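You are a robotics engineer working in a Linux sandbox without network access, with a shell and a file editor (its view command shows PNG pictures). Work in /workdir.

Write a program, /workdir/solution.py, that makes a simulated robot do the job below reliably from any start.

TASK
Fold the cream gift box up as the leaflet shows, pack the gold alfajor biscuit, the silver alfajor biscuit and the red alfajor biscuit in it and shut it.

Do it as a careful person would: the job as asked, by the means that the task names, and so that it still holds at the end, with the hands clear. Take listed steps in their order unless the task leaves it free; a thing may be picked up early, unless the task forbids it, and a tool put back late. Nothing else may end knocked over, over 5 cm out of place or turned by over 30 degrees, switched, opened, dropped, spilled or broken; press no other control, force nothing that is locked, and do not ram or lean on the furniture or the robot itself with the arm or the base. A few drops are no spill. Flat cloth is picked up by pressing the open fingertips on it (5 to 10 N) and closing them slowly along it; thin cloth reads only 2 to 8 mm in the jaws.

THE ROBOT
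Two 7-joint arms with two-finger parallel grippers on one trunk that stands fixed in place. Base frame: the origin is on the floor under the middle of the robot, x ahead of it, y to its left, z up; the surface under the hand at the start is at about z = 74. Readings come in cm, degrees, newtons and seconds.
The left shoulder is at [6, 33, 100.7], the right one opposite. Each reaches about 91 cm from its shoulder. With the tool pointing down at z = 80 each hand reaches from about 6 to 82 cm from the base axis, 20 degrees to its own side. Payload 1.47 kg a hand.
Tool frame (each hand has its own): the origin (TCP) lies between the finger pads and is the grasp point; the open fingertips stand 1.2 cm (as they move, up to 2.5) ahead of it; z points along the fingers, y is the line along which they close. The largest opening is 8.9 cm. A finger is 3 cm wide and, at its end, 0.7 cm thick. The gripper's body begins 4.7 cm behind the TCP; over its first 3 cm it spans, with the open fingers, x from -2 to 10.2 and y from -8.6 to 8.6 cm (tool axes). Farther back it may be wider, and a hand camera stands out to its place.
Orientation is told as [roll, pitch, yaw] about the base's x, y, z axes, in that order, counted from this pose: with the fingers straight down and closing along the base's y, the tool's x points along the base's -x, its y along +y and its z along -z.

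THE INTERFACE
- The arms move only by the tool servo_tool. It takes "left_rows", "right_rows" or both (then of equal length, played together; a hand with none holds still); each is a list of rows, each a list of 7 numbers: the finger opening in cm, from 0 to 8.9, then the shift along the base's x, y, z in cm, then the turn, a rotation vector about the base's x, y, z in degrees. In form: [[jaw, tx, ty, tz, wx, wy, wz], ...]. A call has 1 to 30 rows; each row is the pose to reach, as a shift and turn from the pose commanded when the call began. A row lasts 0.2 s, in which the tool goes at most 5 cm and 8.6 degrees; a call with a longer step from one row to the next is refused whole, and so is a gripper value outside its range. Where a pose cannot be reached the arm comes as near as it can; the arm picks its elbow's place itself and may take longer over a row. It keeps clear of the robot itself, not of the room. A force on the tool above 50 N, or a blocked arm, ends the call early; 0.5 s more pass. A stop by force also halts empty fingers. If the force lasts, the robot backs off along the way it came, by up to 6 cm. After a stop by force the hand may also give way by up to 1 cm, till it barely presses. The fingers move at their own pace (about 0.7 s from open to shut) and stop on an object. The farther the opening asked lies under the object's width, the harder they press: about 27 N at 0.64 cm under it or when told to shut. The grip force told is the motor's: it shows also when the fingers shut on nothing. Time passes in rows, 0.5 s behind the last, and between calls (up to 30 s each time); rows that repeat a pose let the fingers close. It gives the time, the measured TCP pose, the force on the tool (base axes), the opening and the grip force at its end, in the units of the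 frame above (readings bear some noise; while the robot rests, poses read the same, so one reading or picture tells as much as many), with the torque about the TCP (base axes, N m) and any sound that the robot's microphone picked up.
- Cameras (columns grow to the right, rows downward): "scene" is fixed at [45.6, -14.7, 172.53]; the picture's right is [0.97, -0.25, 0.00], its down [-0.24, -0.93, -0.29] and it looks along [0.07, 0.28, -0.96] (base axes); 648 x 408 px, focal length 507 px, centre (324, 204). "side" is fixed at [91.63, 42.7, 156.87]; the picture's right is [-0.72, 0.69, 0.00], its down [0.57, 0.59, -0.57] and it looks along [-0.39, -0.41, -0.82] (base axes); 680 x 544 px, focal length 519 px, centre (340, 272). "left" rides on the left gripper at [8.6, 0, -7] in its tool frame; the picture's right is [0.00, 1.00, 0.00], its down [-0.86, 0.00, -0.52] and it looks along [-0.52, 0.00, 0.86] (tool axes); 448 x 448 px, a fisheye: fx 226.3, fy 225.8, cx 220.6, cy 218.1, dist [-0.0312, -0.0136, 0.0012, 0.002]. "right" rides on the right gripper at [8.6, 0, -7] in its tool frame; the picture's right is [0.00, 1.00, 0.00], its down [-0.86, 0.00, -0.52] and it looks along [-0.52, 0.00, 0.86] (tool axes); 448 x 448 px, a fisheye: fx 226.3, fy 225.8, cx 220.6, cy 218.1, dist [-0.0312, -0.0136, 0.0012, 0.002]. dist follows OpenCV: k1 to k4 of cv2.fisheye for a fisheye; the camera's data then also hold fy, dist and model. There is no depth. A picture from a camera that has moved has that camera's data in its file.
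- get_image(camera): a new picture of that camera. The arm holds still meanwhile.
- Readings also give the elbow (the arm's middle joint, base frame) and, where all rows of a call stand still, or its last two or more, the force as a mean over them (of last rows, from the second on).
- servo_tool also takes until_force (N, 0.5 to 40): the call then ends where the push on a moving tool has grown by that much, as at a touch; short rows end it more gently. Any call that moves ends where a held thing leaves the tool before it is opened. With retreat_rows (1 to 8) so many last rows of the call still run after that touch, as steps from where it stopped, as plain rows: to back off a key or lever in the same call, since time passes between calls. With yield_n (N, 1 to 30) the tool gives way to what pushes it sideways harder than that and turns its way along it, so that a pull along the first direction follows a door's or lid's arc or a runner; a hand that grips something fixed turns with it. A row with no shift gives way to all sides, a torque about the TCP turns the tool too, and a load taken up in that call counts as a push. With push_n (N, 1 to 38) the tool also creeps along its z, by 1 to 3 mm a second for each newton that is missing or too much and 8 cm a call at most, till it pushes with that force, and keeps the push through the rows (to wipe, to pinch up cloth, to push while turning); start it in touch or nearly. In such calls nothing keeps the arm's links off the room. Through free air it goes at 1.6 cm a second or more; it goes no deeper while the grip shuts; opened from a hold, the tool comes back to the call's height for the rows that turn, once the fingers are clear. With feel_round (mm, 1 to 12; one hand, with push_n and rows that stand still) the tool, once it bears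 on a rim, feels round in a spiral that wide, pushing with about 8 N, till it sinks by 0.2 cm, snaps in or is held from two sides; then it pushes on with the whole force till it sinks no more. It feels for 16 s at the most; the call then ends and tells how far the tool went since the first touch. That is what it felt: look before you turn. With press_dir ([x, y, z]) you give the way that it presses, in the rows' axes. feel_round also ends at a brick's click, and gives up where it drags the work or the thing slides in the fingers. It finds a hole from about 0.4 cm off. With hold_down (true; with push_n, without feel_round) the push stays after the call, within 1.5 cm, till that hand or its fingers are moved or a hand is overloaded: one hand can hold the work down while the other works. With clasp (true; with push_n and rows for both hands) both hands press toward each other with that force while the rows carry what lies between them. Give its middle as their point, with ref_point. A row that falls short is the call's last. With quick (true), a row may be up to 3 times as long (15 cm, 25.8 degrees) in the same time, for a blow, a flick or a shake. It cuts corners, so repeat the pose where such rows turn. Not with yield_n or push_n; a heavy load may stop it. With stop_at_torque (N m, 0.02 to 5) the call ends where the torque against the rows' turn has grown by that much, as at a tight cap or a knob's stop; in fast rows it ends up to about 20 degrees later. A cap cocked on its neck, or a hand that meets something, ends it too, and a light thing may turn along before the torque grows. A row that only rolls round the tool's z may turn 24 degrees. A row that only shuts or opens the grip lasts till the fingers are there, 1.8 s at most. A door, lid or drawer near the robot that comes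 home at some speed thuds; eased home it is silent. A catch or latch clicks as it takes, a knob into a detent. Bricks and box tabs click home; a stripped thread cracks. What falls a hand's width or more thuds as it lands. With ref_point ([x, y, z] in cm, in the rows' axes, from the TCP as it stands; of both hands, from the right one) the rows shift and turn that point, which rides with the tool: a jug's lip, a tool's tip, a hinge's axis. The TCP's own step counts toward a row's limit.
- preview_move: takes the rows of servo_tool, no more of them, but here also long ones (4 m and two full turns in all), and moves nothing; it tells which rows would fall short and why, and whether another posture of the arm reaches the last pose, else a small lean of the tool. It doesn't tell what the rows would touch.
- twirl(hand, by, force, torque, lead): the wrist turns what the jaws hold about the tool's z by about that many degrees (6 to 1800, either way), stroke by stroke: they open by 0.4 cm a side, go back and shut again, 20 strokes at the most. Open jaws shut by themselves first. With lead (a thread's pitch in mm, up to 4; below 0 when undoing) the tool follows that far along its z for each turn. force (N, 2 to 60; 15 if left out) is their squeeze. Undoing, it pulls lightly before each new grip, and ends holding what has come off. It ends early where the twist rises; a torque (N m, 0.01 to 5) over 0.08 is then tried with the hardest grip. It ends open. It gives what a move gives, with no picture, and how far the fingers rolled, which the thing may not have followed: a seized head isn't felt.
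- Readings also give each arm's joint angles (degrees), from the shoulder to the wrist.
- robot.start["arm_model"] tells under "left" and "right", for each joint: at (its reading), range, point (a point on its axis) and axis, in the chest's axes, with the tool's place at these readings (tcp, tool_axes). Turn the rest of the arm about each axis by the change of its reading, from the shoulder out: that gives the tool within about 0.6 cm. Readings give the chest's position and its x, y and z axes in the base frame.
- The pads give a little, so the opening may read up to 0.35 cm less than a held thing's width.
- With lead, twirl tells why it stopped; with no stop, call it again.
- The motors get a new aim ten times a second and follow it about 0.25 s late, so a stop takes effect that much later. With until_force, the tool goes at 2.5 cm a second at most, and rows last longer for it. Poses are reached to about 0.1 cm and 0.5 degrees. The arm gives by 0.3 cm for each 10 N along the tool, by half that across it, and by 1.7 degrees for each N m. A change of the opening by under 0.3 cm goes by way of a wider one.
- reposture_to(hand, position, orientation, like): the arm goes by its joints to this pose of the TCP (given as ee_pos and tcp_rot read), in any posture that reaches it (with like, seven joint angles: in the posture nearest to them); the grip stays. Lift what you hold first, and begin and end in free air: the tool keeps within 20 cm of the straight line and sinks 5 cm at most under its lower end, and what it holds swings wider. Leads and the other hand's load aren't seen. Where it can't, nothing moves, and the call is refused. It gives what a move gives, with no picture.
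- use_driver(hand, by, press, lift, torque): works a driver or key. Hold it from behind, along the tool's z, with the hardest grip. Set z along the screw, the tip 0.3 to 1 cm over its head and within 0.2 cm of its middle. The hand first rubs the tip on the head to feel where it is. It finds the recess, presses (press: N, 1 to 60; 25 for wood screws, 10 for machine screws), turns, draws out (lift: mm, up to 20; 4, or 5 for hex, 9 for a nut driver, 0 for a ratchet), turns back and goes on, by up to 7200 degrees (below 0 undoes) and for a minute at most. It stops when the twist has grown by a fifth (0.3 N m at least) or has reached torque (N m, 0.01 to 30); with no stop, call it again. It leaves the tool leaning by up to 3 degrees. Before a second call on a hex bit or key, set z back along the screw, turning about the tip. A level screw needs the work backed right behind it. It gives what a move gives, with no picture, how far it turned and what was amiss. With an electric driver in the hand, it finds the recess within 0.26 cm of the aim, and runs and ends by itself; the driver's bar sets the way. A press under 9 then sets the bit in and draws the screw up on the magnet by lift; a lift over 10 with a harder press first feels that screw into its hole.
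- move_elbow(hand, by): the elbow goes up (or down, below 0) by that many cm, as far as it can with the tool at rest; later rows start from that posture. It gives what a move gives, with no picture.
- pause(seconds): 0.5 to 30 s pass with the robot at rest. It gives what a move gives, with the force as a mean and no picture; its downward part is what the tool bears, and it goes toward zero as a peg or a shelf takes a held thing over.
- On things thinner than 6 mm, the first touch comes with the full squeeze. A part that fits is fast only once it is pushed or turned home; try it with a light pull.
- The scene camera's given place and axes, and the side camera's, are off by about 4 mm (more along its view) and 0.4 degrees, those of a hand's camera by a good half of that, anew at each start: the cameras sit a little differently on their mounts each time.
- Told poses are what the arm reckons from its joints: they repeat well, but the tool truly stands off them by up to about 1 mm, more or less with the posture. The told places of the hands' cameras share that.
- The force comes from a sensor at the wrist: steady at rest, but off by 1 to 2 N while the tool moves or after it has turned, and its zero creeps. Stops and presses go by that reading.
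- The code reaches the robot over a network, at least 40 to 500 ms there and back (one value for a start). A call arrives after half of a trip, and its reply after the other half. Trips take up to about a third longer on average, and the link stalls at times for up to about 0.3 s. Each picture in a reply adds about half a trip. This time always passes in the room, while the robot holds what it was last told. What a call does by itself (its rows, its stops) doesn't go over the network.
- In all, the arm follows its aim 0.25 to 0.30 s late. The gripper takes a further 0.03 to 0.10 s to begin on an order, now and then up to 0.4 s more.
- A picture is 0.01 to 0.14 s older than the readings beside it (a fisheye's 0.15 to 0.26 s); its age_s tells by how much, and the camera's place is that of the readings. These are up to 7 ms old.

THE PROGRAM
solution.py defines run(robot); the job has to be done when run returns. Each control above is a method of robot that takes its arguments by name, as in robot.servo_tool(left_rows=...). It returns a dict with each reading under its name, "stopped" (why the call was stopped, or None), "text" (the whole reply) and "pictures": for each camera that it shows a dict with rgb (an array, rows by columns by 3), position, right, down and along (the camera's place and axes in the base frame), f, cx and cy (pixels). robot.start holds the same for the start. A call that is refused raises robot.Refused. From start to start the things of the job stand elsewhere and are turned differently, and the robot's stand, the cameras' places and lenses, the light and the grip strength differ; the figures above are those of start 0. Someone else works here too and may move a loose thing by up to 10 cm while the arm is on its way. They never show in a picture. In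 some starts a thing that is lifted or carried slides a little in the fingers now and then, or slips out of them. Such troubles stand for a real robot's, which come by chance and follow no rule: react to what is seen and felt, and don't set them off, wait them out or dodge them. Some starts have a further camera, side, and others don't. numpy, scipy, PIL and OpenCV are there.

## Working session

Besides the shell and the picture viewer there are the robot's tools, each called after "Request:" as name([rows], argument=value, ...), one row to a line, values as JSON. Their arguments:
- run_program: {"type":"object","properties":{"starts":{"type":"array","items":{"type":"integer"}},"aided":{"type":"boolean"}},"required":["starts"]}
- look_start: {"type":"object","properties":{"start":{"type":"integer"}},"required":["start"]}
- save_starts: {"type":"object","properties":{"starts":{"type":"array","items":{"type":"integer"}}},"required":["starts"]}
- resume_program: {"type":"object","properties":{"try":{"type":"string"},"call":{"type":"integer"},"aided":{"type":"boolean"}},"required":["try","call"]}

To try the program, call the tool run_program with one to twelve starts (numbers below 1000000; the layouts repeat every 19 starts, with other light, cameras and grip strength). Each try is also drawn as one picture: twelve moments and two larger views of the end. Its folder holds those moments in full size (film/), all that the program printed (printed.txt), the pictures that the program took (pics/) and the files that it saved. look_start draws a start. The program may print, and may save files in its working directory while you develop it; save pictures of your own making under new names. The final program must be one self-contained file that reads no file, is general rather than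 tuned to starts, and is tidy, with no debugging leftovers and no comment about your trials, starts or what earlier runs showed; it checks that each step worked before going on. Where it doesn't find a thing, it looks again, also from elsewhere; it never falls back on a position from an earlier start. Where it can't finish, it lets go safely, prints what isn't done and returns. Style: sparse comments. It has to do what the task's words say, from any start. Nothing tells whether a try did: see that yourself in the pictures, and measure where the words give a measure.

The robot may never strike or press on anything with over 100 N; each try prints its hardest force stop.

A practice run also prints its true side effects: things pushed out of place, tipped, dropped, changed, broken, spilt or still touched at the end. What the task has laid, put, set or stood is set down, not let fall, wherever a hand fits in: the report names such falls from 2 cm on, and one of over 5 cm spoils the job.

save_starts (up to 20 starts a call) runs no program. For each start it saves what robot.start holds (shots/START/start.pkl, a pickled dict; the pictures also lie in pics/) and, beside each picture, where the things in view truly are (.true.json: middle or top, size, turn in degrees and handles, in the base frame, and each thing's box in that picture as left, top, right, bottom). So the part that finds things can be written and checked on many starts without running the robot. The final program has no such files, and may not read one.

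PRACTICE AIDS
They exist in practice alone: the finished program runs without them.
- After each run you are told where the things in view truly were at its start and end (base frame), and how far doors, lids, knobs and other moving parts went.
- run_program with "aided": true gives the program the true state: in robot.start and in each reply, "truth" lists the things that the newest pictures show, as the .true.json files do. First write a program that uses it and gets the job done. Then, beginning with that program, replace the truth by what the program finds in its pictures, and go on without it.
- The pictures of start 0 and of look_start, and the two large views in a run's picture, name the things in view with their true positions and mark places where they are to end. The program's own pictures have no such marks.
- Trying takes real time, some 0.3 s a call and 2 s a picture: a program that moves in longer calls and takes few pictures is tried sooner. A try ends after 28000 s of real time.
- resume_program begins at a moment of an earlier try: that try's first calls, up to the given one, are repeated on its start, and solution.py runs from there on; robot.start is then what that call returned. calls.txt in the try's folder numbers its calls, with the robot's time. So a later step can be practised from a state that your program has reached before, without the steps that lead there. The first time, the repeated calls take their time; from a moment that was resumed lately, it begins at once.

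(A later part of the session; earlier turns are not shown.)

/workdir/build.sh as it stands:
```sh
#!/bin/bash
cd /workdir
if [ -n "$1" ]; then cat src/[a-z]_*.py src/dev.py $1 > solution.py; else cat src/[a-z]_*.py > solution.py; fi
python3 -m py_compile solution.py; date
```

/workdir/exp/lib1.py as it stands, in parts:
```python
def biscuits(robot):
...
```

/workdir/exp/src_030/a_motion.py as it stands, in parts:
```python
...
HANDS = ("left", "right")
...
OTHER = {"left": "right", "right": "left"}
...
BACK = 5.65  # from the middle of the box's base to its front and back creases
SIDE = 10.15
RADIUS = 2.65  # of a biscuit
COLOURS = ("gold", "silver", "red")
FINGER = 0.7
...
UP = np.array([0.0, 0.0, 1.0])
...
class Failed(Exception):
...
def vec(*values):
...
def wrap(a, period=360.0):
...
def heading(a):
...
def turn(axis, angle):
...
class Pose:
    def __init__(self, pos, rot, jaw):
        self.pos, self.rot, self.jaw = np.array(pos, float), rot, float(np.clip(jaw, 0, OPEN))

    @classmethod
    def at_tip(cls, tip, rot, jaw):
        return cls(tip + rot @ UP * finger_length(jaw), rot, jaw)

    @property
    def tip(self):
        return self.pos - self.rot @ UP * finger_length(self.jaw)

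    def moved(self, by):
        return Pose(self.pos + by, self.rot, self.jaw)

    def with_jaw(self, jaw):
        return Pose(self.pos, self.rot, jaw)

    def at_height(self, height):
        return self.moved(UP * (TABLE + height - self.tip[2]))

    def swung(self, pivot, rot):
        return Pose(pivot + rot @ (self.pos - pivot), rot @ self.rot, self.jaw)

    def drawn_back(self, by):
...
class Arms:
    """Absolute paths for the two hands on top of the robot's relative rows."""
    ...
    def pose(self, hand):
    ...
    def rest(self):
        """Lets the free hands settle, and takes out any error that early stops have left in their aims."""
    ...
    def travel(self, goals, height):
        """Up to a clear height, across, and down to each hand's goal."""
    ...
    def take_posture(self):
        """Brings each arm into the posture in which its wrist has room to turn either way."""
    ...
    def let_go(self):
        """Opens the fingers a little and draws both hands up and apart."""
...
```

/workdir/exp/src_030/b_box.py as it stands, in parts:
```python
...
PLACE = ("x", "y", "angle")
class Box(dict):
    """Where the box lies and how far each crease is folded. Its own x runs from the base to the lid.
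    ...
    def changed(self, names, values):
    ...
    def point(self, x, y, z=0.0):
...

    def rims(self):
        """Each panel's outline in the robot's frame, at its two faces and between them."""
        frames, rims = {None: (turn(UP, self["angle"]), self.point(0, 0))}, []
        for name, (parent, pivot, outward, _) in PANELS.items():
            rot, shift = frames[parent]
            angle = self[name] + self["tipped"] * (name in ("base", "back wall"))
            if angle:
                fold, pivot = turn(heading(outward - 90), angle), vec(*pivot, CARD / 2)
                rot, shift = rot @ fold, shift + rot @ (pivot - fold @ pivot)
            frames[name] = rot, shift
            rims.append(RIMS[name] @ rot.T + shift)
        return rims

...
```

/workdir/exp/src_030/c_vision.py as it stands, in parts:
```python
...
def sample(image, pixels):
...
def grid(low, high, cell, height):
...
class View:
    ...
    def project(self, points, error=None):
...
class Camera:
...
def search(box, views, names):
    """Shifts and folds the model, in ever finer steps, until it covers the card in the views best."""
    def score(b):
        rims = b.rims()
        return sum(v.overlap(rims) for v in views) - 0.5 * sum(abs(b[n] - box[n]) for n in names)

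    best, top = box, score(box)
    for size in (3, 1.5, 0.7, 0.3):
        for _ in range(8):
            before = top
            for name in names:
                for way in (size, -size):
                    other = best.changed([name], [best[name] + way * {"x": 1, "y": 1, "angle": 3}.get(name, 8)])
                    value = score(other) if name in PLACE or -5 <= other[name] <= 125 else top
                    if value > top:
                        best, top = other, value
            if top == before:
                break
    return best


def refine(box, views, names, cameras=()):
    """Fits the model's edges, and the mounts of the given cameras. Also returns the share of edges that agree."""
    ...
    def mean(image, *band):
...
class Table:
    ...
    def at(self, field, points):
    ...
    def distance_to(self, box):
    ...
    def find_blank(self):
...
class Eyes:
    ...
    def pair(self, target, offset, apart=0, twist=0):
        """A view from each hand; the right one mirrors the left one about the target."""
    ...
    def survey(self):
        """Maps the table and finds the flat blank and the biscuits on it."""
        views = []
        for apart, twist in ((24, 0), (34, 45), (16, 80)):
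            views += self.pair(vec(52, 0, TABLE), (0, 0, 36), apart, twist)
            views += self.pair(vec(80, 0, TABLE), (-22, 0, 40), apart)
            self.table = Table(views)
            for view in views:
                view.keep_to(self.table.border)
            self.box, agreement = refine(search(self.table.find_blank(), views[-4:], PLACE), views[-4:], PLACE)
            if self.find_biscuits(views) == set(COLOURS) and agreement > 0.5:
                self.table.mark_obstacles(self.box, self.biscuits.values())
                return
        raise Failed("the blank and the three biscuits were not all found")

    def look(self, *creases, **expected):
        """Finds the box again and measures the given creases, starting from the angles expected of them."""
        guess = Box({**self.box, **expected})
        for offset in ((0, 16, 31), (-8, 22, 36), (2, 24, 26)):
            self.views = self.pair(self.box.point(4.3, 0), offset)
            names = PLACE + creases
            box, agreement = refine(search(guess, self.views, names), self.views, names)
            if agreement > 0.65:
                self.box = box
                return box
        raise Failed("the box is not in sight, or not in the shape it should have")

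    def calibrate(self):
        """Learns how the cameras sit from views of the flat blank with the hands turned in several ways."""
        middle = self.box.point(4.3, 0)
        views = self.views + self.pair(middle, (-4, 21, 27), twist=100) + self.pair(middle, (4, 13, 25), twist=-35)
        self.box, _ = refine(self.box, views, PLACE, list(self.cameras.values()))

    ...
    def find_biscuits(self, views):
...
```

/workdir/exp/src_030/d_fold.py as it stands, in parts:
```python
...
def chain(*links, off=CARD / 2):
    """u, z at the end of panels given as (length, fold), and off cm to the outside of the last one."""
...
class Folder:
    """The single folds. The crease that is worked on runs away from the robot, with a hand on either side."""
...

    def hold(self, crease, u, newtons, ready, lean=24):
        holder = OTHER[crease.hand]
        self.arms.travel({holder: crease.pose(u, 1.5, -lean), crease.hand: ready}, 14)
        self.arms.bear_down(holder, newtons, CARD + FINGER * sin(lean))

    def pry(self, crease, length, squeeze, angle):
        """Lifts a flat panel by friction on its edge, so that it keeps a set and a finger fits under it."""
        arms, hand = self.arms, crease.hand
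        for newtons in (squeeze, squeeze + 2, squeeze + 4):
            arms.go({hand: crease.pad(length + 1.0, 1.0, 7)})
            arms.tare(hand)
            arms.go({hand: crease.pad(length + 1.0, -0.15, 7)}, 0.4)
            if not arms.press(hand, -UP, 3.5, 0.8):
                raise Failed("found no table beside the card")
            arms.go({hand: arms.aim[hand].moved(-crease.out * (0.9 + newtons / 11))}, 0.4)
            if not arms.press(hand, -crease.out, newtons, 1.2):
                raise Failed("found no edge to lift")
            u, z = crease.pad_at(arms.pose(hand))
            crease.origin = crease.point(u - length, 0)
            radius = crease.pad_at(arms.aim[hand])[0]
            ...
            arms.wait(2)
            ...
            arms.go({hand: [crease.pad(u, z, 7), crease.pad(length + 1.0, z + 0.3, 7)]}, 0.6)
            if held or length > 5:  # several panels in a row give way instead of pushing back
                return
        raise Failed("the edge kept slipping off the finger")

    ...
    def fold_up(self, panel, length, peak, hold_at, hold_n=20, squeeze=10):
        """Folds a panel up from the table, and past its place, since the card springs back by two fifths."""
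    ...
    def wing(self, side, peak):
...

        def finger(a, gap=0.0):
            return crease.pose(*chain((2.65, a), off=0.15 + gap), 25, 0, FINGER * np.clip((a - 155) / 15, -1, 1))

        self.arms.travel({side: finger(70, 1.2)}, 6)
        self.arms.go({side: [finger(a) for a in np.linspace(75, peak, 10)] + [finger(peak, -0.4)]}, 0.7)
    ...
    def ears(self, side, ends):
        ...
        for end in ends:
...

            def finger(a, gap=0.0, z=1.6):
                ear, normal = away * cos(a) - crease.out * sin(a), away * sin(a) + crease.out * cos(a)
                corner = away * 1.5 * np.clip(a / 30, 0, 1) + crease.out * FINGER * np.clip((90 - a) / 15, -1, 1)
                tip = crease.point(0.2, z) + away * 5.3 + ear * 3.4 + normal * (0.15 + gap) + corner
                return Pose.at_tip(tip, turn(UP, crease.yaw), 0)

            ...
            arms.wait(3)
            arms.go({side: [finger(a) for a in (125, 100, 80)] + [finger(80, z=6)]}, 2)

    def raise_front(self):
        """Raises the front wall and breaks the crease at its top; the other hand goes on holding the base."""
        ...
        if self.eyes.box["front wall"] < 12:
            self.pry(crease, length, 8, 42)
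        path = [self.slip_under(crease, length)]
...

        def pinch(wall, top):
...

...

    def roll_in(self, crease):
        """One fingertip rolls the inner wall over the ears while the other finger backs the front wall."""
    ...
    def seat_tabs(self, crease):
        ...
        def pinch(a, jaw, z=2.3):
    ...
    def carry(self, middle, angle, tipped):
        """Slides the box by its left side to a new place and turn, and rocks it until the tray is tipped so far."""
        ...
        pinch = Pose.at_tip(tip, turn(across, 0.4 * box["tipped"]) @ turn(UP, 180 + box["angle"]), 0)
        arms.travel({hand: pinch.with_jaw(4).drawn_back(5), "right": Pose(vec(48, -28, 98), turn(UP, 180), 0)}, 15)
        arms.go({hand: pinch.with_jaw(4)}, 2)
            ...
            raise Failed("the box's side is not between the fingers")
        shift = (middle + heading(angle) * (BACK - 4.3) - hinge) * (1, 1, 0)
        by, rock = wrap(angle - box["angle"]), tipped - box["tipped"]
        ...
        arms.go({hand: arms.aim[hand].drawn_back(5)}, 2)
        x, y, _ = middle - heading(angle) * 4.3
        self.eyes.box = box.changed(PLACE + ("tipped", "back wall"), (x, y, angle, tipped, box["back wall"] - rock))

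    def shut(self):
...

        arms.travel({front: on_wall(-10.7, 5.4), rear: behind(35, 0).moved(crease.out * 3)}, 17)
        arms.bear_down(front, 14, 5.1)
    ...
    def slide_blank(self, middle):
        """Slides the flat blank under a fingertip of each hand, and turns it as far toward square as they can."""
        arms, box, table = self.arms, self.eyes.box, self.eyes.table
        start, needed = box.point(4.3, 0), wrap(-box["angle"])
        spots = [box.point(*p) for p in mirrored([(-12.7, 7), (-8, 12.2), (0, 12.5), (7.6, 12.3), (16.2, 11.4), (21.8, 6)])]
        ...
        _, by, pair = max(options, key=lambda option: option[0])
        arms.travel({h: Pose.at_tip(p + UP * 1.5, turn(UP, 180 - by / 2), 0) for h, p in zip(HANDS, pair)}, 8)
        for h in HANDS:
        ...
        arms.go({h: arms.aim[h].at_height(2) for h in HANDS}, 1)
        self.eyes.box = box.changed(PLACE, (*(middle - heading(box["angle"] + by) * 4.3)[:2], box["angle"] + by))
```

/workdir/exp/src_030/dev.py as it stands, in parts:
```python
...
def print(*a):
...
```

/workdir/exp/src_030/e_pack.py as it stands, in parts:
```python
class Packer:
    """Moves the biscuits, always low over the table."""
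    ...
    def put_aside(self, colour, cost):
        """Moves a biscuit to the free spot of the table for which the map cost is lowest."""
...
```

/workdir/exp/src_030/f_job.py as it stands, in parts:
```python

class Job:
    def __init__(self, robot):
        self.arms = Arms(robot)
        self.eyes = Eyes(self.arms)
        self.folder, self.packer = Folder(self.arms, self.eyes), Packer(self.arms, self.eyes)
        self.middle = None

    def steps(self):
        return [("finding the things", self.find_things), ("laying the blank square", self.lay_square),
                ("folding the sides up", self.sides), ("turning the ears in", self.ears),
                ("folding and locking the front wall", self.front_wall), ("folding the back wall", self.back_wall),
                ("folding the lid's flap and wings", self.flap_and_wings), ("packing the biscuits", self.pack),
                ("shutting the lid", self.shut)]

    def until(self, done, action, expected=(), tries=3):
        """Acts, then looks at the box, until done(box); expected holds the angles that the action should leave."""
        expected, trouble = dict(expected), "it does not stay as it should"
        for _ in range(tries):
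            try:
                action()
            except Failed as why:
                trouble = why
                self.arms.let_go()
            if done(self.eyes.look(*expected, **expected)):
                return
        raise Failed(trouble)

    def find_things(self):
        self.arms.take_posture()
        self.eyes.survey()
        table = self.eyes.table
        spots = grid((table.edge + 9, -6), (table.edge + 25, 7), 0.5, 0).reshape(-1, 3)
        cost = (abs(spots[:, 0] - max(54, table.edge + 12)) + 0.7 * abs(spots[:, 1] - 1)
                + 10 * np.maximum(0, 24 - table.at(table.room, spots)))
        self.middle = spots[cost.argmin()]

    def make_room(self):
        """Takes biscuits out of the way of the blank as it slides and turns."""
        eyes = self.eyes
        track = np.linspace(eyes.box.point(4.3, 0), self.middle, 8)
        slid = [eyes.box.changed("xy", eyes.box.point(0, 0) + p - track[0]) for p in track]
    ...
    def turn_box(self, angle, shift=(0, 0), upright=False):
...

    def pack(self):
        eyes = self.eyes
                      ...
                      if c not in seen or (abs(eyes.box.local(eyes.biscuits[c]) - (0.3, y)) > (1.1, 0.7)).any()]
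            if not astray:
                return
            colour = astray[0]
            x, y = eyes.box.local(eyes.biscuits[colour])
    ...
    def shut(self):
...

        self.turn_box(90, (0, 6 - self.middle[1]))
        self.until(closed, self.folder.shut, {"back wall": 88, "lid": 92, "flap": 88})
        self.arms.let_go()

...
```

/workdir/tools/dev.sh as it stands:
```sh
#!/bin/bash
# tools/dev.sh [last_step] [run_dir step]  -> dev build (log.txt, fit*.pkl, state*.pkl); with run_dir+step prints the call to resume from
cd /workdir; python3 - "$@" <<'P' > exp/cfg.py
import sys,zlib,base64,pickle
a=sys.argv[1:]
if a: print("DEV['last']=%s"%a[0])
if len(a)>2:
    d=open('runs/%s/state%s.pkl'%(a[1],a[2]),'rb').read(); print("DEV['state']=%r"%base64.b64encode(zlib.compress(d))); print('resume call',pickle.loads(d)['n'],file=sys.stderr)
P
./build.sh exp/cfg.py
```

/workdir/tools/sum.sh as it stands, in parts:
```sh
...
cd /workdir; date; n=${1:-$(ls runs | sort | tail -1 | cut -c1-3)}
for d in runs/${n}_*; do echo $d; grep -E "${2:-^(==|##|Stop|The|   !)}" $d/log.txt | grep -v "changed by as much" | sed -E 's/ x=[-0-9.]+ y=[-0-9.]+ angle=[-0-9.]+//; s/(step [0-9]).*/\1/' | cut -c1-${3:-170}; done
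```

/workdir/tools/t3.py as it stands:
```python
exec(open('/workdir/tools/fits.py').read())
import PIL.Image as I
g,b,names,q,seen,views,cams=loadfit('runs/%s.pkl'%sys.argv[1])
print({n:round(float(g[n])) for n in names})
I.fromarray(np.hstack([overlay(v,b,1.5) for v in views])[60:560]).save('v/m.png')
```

View /workdir/v/m.png

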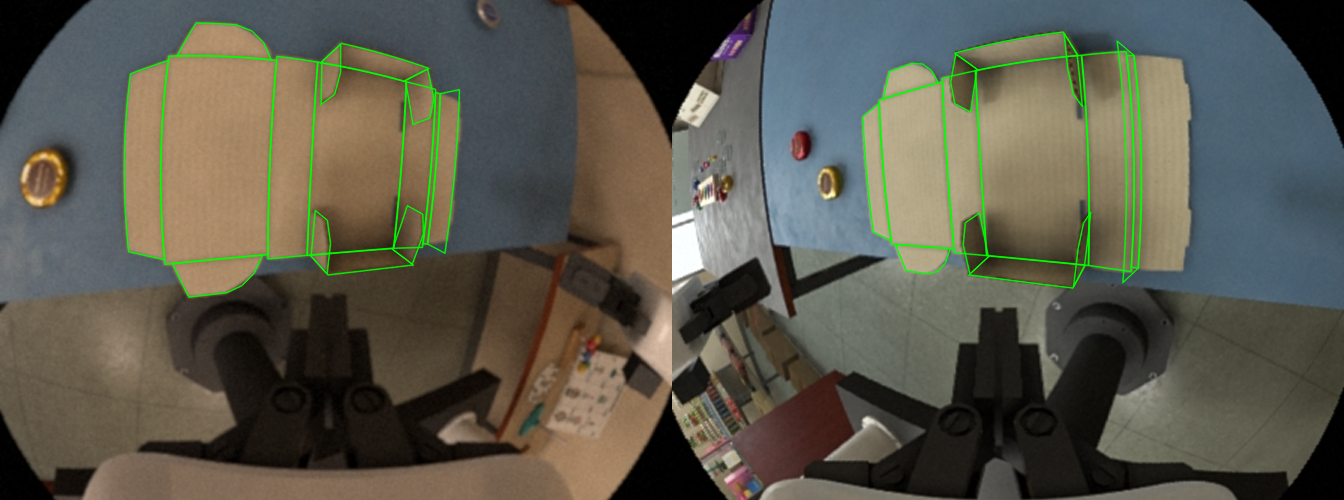

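```bash
cd /workdir && cat > tools/ed.py <<'E'
def sub(f,*pairs):
    f='/workdir/src/'+f; s=open(f).read()
    for a,b in zip(pairs[::2],pairs[1::2]):
        assert s.count(a)==1,(s.count(a),a)
        s=s.replace(a,b)
    open(f,'w').write(s)
def between(f,a,b,new):
    f='/workdir/src/'+f; s=open(f).read(); i=s.index(a); j=s.index(b,i) if b else len(s)
    open(f,'w').write(s[:i]+new+s[j:])
E
python3 - <<'E'
exec(open('/workdir/tools/ed.py').read())
sub('c_vision.py','''covers the card in the views best."""''','''covers the card best; also gives that score."""''',
'''                break
    return best
''','''                break
    return best, top
''',
'refine(search(self.table.find_blank(), views[-4:], PLACE), views[-4:], PLACE)','refine(search(self.table.find_blank(), views[-4:], PLACE)[0], views[-4:], PLACE)')
between('c_vision.py','    def look(self','    def calibrate','''    def look(self, *shapes, offset=(0, 16, 31)):
        """Finds the box again, in its last shape or near one of the given ones, and measures their creases."""
        names = PLACE + tuple(dict.fromkeys(itertools.chain(*shapes)))
        for shift in ((0, 0, 0), (-8, 4, 5), (2, 6, 2)):
            self.views = self.pair(self.box.middle, np.add(offset, shift))
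            box, _ = max((search(Box({**self.box, **shape}), self.views, names) for shape in shapes + ({},)),
                         key=lambda found: found[1])
            box, agreement = refine(box, self.views, names)
            if agreement > 0.6:
                self.box = box
                return box
        raise Failed("the box is not in sight, or not in the shape it should have")

    def bare_share(self):
        """The share of the box's place in which the hands see the bare table from where they are."""
        inset = []
        for rim in self.box.rims():
            inward = rim[1].mean(0) - rim[1]
            inset.append(rim[1] + inward / np.maximum(1, np.linalg.norm(inward, axis=1, keepdims=True) / 1.2))
        card = np.hstack([sample(v.card, v.project(np.vstack(inset)[None])) for v in map(self.view, HANDS)])
        return (card < -0.99).sum() / max(100, (card != 0).sum())

''')
sub('b_box.py','''    def rims(self):''','''    @property
    def middle(self):
        """The middle of the whole blank, about which it is turned."""
        return self.point(MIDDLE, 0)

    def placed(self, middle, angle):
        return self.changed(PLACE, (*(middle - heading(angle) * MIDDLE)[:2], angle))

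    def rims(self):''')
sub('a_motion.py','SIDE = 10.15\n','SIDE = 10.15\nMIDDLE = 4.3\n')
sub('c_vision.py','middle = self.box.point(4.3, 0)','middle = self.box.middle')
sub('d_fold.py','''    def hold(self, crease, u, newtons, ready, lean=24):
        holder = OTHER[crease.hand]
        self.arms.travel(''','''    def approach(self, goals, height):
        self.arms.travel(goals, height)
        self.arms.rest()
        if self.eyes.bare_share() > 0.5:
            raise Failed("the box is no longer where it was")

    def hold(self, crease, u, newtons, ready, lean=24):
        holder = OTHER[crease.hand]
        self.approach(''',
'''            if held or length > 5:  # several panels in a row give way instead of pushing back
''','''            if held:
''','self.pry(crease, length, 8, 42)','self.pry(crease, length, 9, 42)',
'''            def finger(a, gap=0.0, z=1.6):
''','''            def finger(a, gap=0.0):
                # Pushing low down keeps the side from tipping inward, which would dig the ear's corner in.
                lean, z = np.interp(a, [50, 110], [20, 0]), np.interp(a, [50, 110], [1.0, 1.6])
''','return Pose.at_tip(tip, turn(UP, crease.yaw), 0)','return Pose.at_tip(tip, crease.pose(0, 0, lean).rot, 0)',
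'''[finger(a) for a in (125, 100, 80)] + [finger(80, z=6)]''','''[finger(a) for a in (125, 100, 80)] + [finger(80).at_height(6)]''',
'arms.travel({hand: pinch.with_jaw(4)','self.approach({hand: pinch.with_jaw(4)',
'arms.travel({front: on_wall','self.approach({front: on_wall',
'arms.travel({h: Pose.at_tip(p + UP','self.approach({h: Pose.at_tip(p + UP',
'(BACK - 4.3)','(BACK - MIDDLE)','''        x, y, _ = middle - heading(angle) * 4.3
        self.eyes.box = box.changed(PLACE + ("tipped", "back wall"), (x, y, angle, tipped, box["back wall"] - rock))''',
'''        self.eyes.box = box.placed(middle, angle).changed(("tipped", "back wall"), (tipped, box["back wall"] - rock))''',
'start, needed = box.point(4.3, 0),','start, needed = box.middle,',
'''box.changed(PLACE, (*(middle - heading(box["angle"] + by) * 4.3)[:2], box["angle"] + by))''','''box.placed(middle, box["angle"] + by)''')
between('f_job.py','class Job:','    def pack(self)','''class Job:
    def __init__(self, robot):
        self.arms = Arms(robot)
        self.eyes = Eyes(self.arms)
        self.folder, self.packer = Folder(self.arms, self.eyes), Packer(self.arms, self.eyes)
        self.middle, self.packed = None, False

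    def steps(self):
        return [("finding the things", self.find_things), ("laying the blank square", self.lay_square),
                ("folding the sides up", self.sides), ("turning the ears in", self.ears),
                ("folding and locking the front wall", self.front_wall), ("folding the back wall", self.back_wall),
                ("folding the lid's flap and wings", self.flap_and_wings), ("packing the biscuits", self.pack),
                ("shutting the lid", self.shut)]

    def until(self, done, action, *shapes, tries=4, **view):
        """Acts, then looks at the box, until done(box); shapes hold the angles that the action may leave."""
        trouble = "it does not stay as it should"
        for _ in range(tries):
            try:
                action()
            except Failed as why:
                trouble = why
                self.arms.let_go()
            if done(self.eyes.look(*shapes, **view)):
                return
        raise Failed(trouble)

    def make_room(self):
        """Takes biscuits out of the way of the blank as it slides and turns."""
        eyes = self.eyes
        slid = [eyes.box.placed(p, eyes.box["angle"]) for p in np.linspace(eyes.box.middle, self.middle, 8)]
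        gap = np.min([eyes.table.distance_to(b) for b in slid]
                     + [np.linalg.norm(eyes.table.points - self.middle, axis=-1) - 21.5], 0) - RADIUS
        eyes.find_biscuits(eyes.views)
        near = [c for c in COLOURS if eyes.table.at(gap, eyes.biscuits[c])[0] < 2.5 and not self.packed]
        for colour in near:
            self.packer.put_aside(colour, 5 * np.maximum(0, 7 - gap))
        if near:
            eyes.look()

    def bring(self, angle, on_back=False, shift=(0, 0)):
        """Gets the box to the working place, turned to the angle, standing on its base or lying on its back wall."""
        middle, fold = self.middle + vec(*shift, 0), self.eyes.box["back wall"] + self.eyes.box["tipped"]

        def there(box):
            return (abs(wrap(box["angle"] - angle)) < 7 and np.linalg.norm(box.middle - middle) < 2.5
                    and abs(box["tipped"] - fold * on_back) < 15)

        def move():
            self.make_room()
            if self.eyes.box["left side"] < 50:
                self.folder.slide_blank(middle)
            else:
                self.folder.carry(middle, angle, fold * on_back)

        if not there(self.eyes.box):
            self.until(there, move, *({"tipped": a, "back wall": fold - a} for a in (0, fold) if fold > 15), tries=8)

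    def fold(self, done, action, *shapes, place=(0,), **view):
        def attempt():
            self.make_room()
            self.bring(*place)
            action()

        self.until(done, attempt, *shapes, **view)

    def find_things(self):
        self.arms.take_posture()
        self.eyes.survey()
        table = self.eyes.table
        spots = grid((table.edge + 9, -6), (table.edge + 25, 7), 0.5, 0).reshape(-1, 3)
        cost = (abs(spots[:, 0] - max(54, table.edge + 12)) + 0.7 * abs(spots[:, 1] - 1)
                + 10 * np.maximum(0, 24 - table.at(table.room, spots)))
        self.middle = spots[cost.argmin()]

    def lay_square(self):
        self.eyes.look()
        self.bring(0)
        self.eyes.calibrate()

    def sides(self):
        for panel in ("left side", "right side"):
            self.fold(lambda box: box[panel] > 68, lambda: self.folder.fold_up(panel, 4.35, 140, -10), {panel: 82})

    def ears(self):
        for side in ("right", "left"):
            panels = {end: "%s %s ear" % (side, end) for end in ("front", "back")}
            self.fold(lambda box: min(box[p] for p in panels.values()) > 55,
                      lambda: self.folder.ears(side, [e for e, p in panels.items() if self.eyes.box[p] <= 55]),
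                      {side + " side": 80, **dict.fromkeys(panels.values(), 86)})

    def front_wall(self):
        def roll():
            crease = self.folder.crease("front wall")
            if self.eyes.box["wall top"] + self.eyes.box["inner wall"] < 35:
                crease = self.folder.raise_front()
            else:
                self.folder.hold(crease, -8, 20, crease.pose(4, 12, 20), 38)
            if self.eyes.box["front wall"] < 82:
                self.arms.clicks = 0
                self.folder.roll_in(crease)
            self.folder.seat_tabs(crease)

        square = dict.fromkeys(("front wall", "wall top", "inner wall", "left side", "right side"), 90)
        self.fold(lambda box: box["front wall"] > 82 and self.arms.clicks >= 2, roll,
                  square, {"front wall": 45, "wall top": 50, "inner wall": 25}, place=(90,))
        self.eyes.box.update({**square, "left front ear": 90, "right front ear": 90})
        self.eyes.box, _ = refine(self.eyes.box, self.eyes.views, PLACE)

    def back_wall(self):
        self.fold(lambda box: box["tipped"] + box["back wall"] > 30, self.folder.raise_back,
                  {"tipped": 44, "back wall": 0}, {"tipped": 0, "back wall": 44}, place=(90,))

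    def flap_and_wings(self):
        self.fold(lambda box: box["flap"] > 38, lambda: self.folder.fold_up("flap", 3.45, 100, -7, 32, 14),
                  {"flap": 54}, place=(90, True))
        nearer = min(0, max(52, self.eyes.table.edge + 4) - self.middle[0])
        for side in HANDS:
            peaks = itertools.count(152, 6)
            self.fold(lambda box: box[side + " wing"] > 88, lambda: self.folder.wing(side, next(peaks)),
                      {side + " wing": 95}, place=(0, True, (nearer, 0)))
        self.bring(0)

''')
sub('f_job.py','''            if not astray:
''','''            if not astray:
                self.packed = True
''','''        self.turn_box(90, (0, 6 - self.middle[1]))
        self.until(closed, self.folder.shut, {"back wall": 88, "lid": 92, "flap": 88})
''','''        self.fold(closed, self.folder.shut, {"back wall": 88, "lid": 92}, {"back wall": 60, "lid": 45},
                  place=(90, False, (0, 6 - self.middle[1])), offset=(0, 27, 20))
''')
open('/workdir/src/dev.py','a').write('''_bs=Eyes.bare_share
def bs(s):
    v=_bs(s); print('  bare %.3f'%v); return v
Eyes.bare_share=bs
''')
E
grep -n "4\.3" src/[c-f]*.py | grep -v chain; tools/dev.sh
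```

```text
src/f_job.py:85:            self.fold(lambda box: box[panel] > 68, lambda: self.folder.fold_up(panel, 4.35, 140, -10), {panel: 82})
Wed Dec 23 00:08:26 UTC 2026
```

```bash
cd /workdir && python3 - <<'E'
exec(open('/workdir/tools/ed.py').read())
sub('f_job.py','''{"back wall": 88, "lid": 92}, {"back wall": 60, "lid": 45},''','''{"back wall": 88, "lid": 92, "flap": 88}, {"back wall": 60, "lid": 45},''')
E
cat > tools/sum.py <<'E'
# tools/sum.py [run]: one compact line per start + anything unusual
import sys,glob,re,os,time
print(time.ctime()); n=sys.argv[1] if len(sys.argv)>1 else sorted(os.listdir('/workdir/runs'))[-1][:3]
for d in sorted(glob.glob('/workdir/runs/%s_*'%n)):
    L=open(d+'/log.txt').read().split('\n'); looks=[]; odd=[]; q=[]; bare=[]; err=[]; last=''; c=0
    for l in L:
        if l[:1].isdigit(): c=l.split()[0]
        if re.match(r'## \d+ step',l): looks.append(0)
        elif l.startswith('=='):
            looks[-1]+=1; q.append(float(l.split(' q')[1][:4])); last=l
            m=re.search(r'err\((\S+) (\S+)',l)
            if m and len(looks)>2: err.append((abs(float(m[1])),abs(float(m[2]))))
        elif l.startswith('  bare'): bare.append(float(l.split()[1]))
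        elif l.startswith(('##','Stop')) or l.startswith('   !') and 'changed by as much' not in l and 'click, click' not in l: odd.append('    %s %s'%(c,l.strip()[:150]))
    print(d.split('/')[-1],'looks',*looks,'qmin',min(q or [0]),'bare',sorted(bare)[-2:],'err',[max(e) for e in zip(*err)],re.sub(r'.*angle=\S+','',last),'DONE' if any(l.startswith('The box') for l in L) else 'NOT DONE')
    for o in odd[:8]: print(o)
E
tools/dev.sh
```

```text
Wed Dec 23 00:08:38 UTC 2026
```

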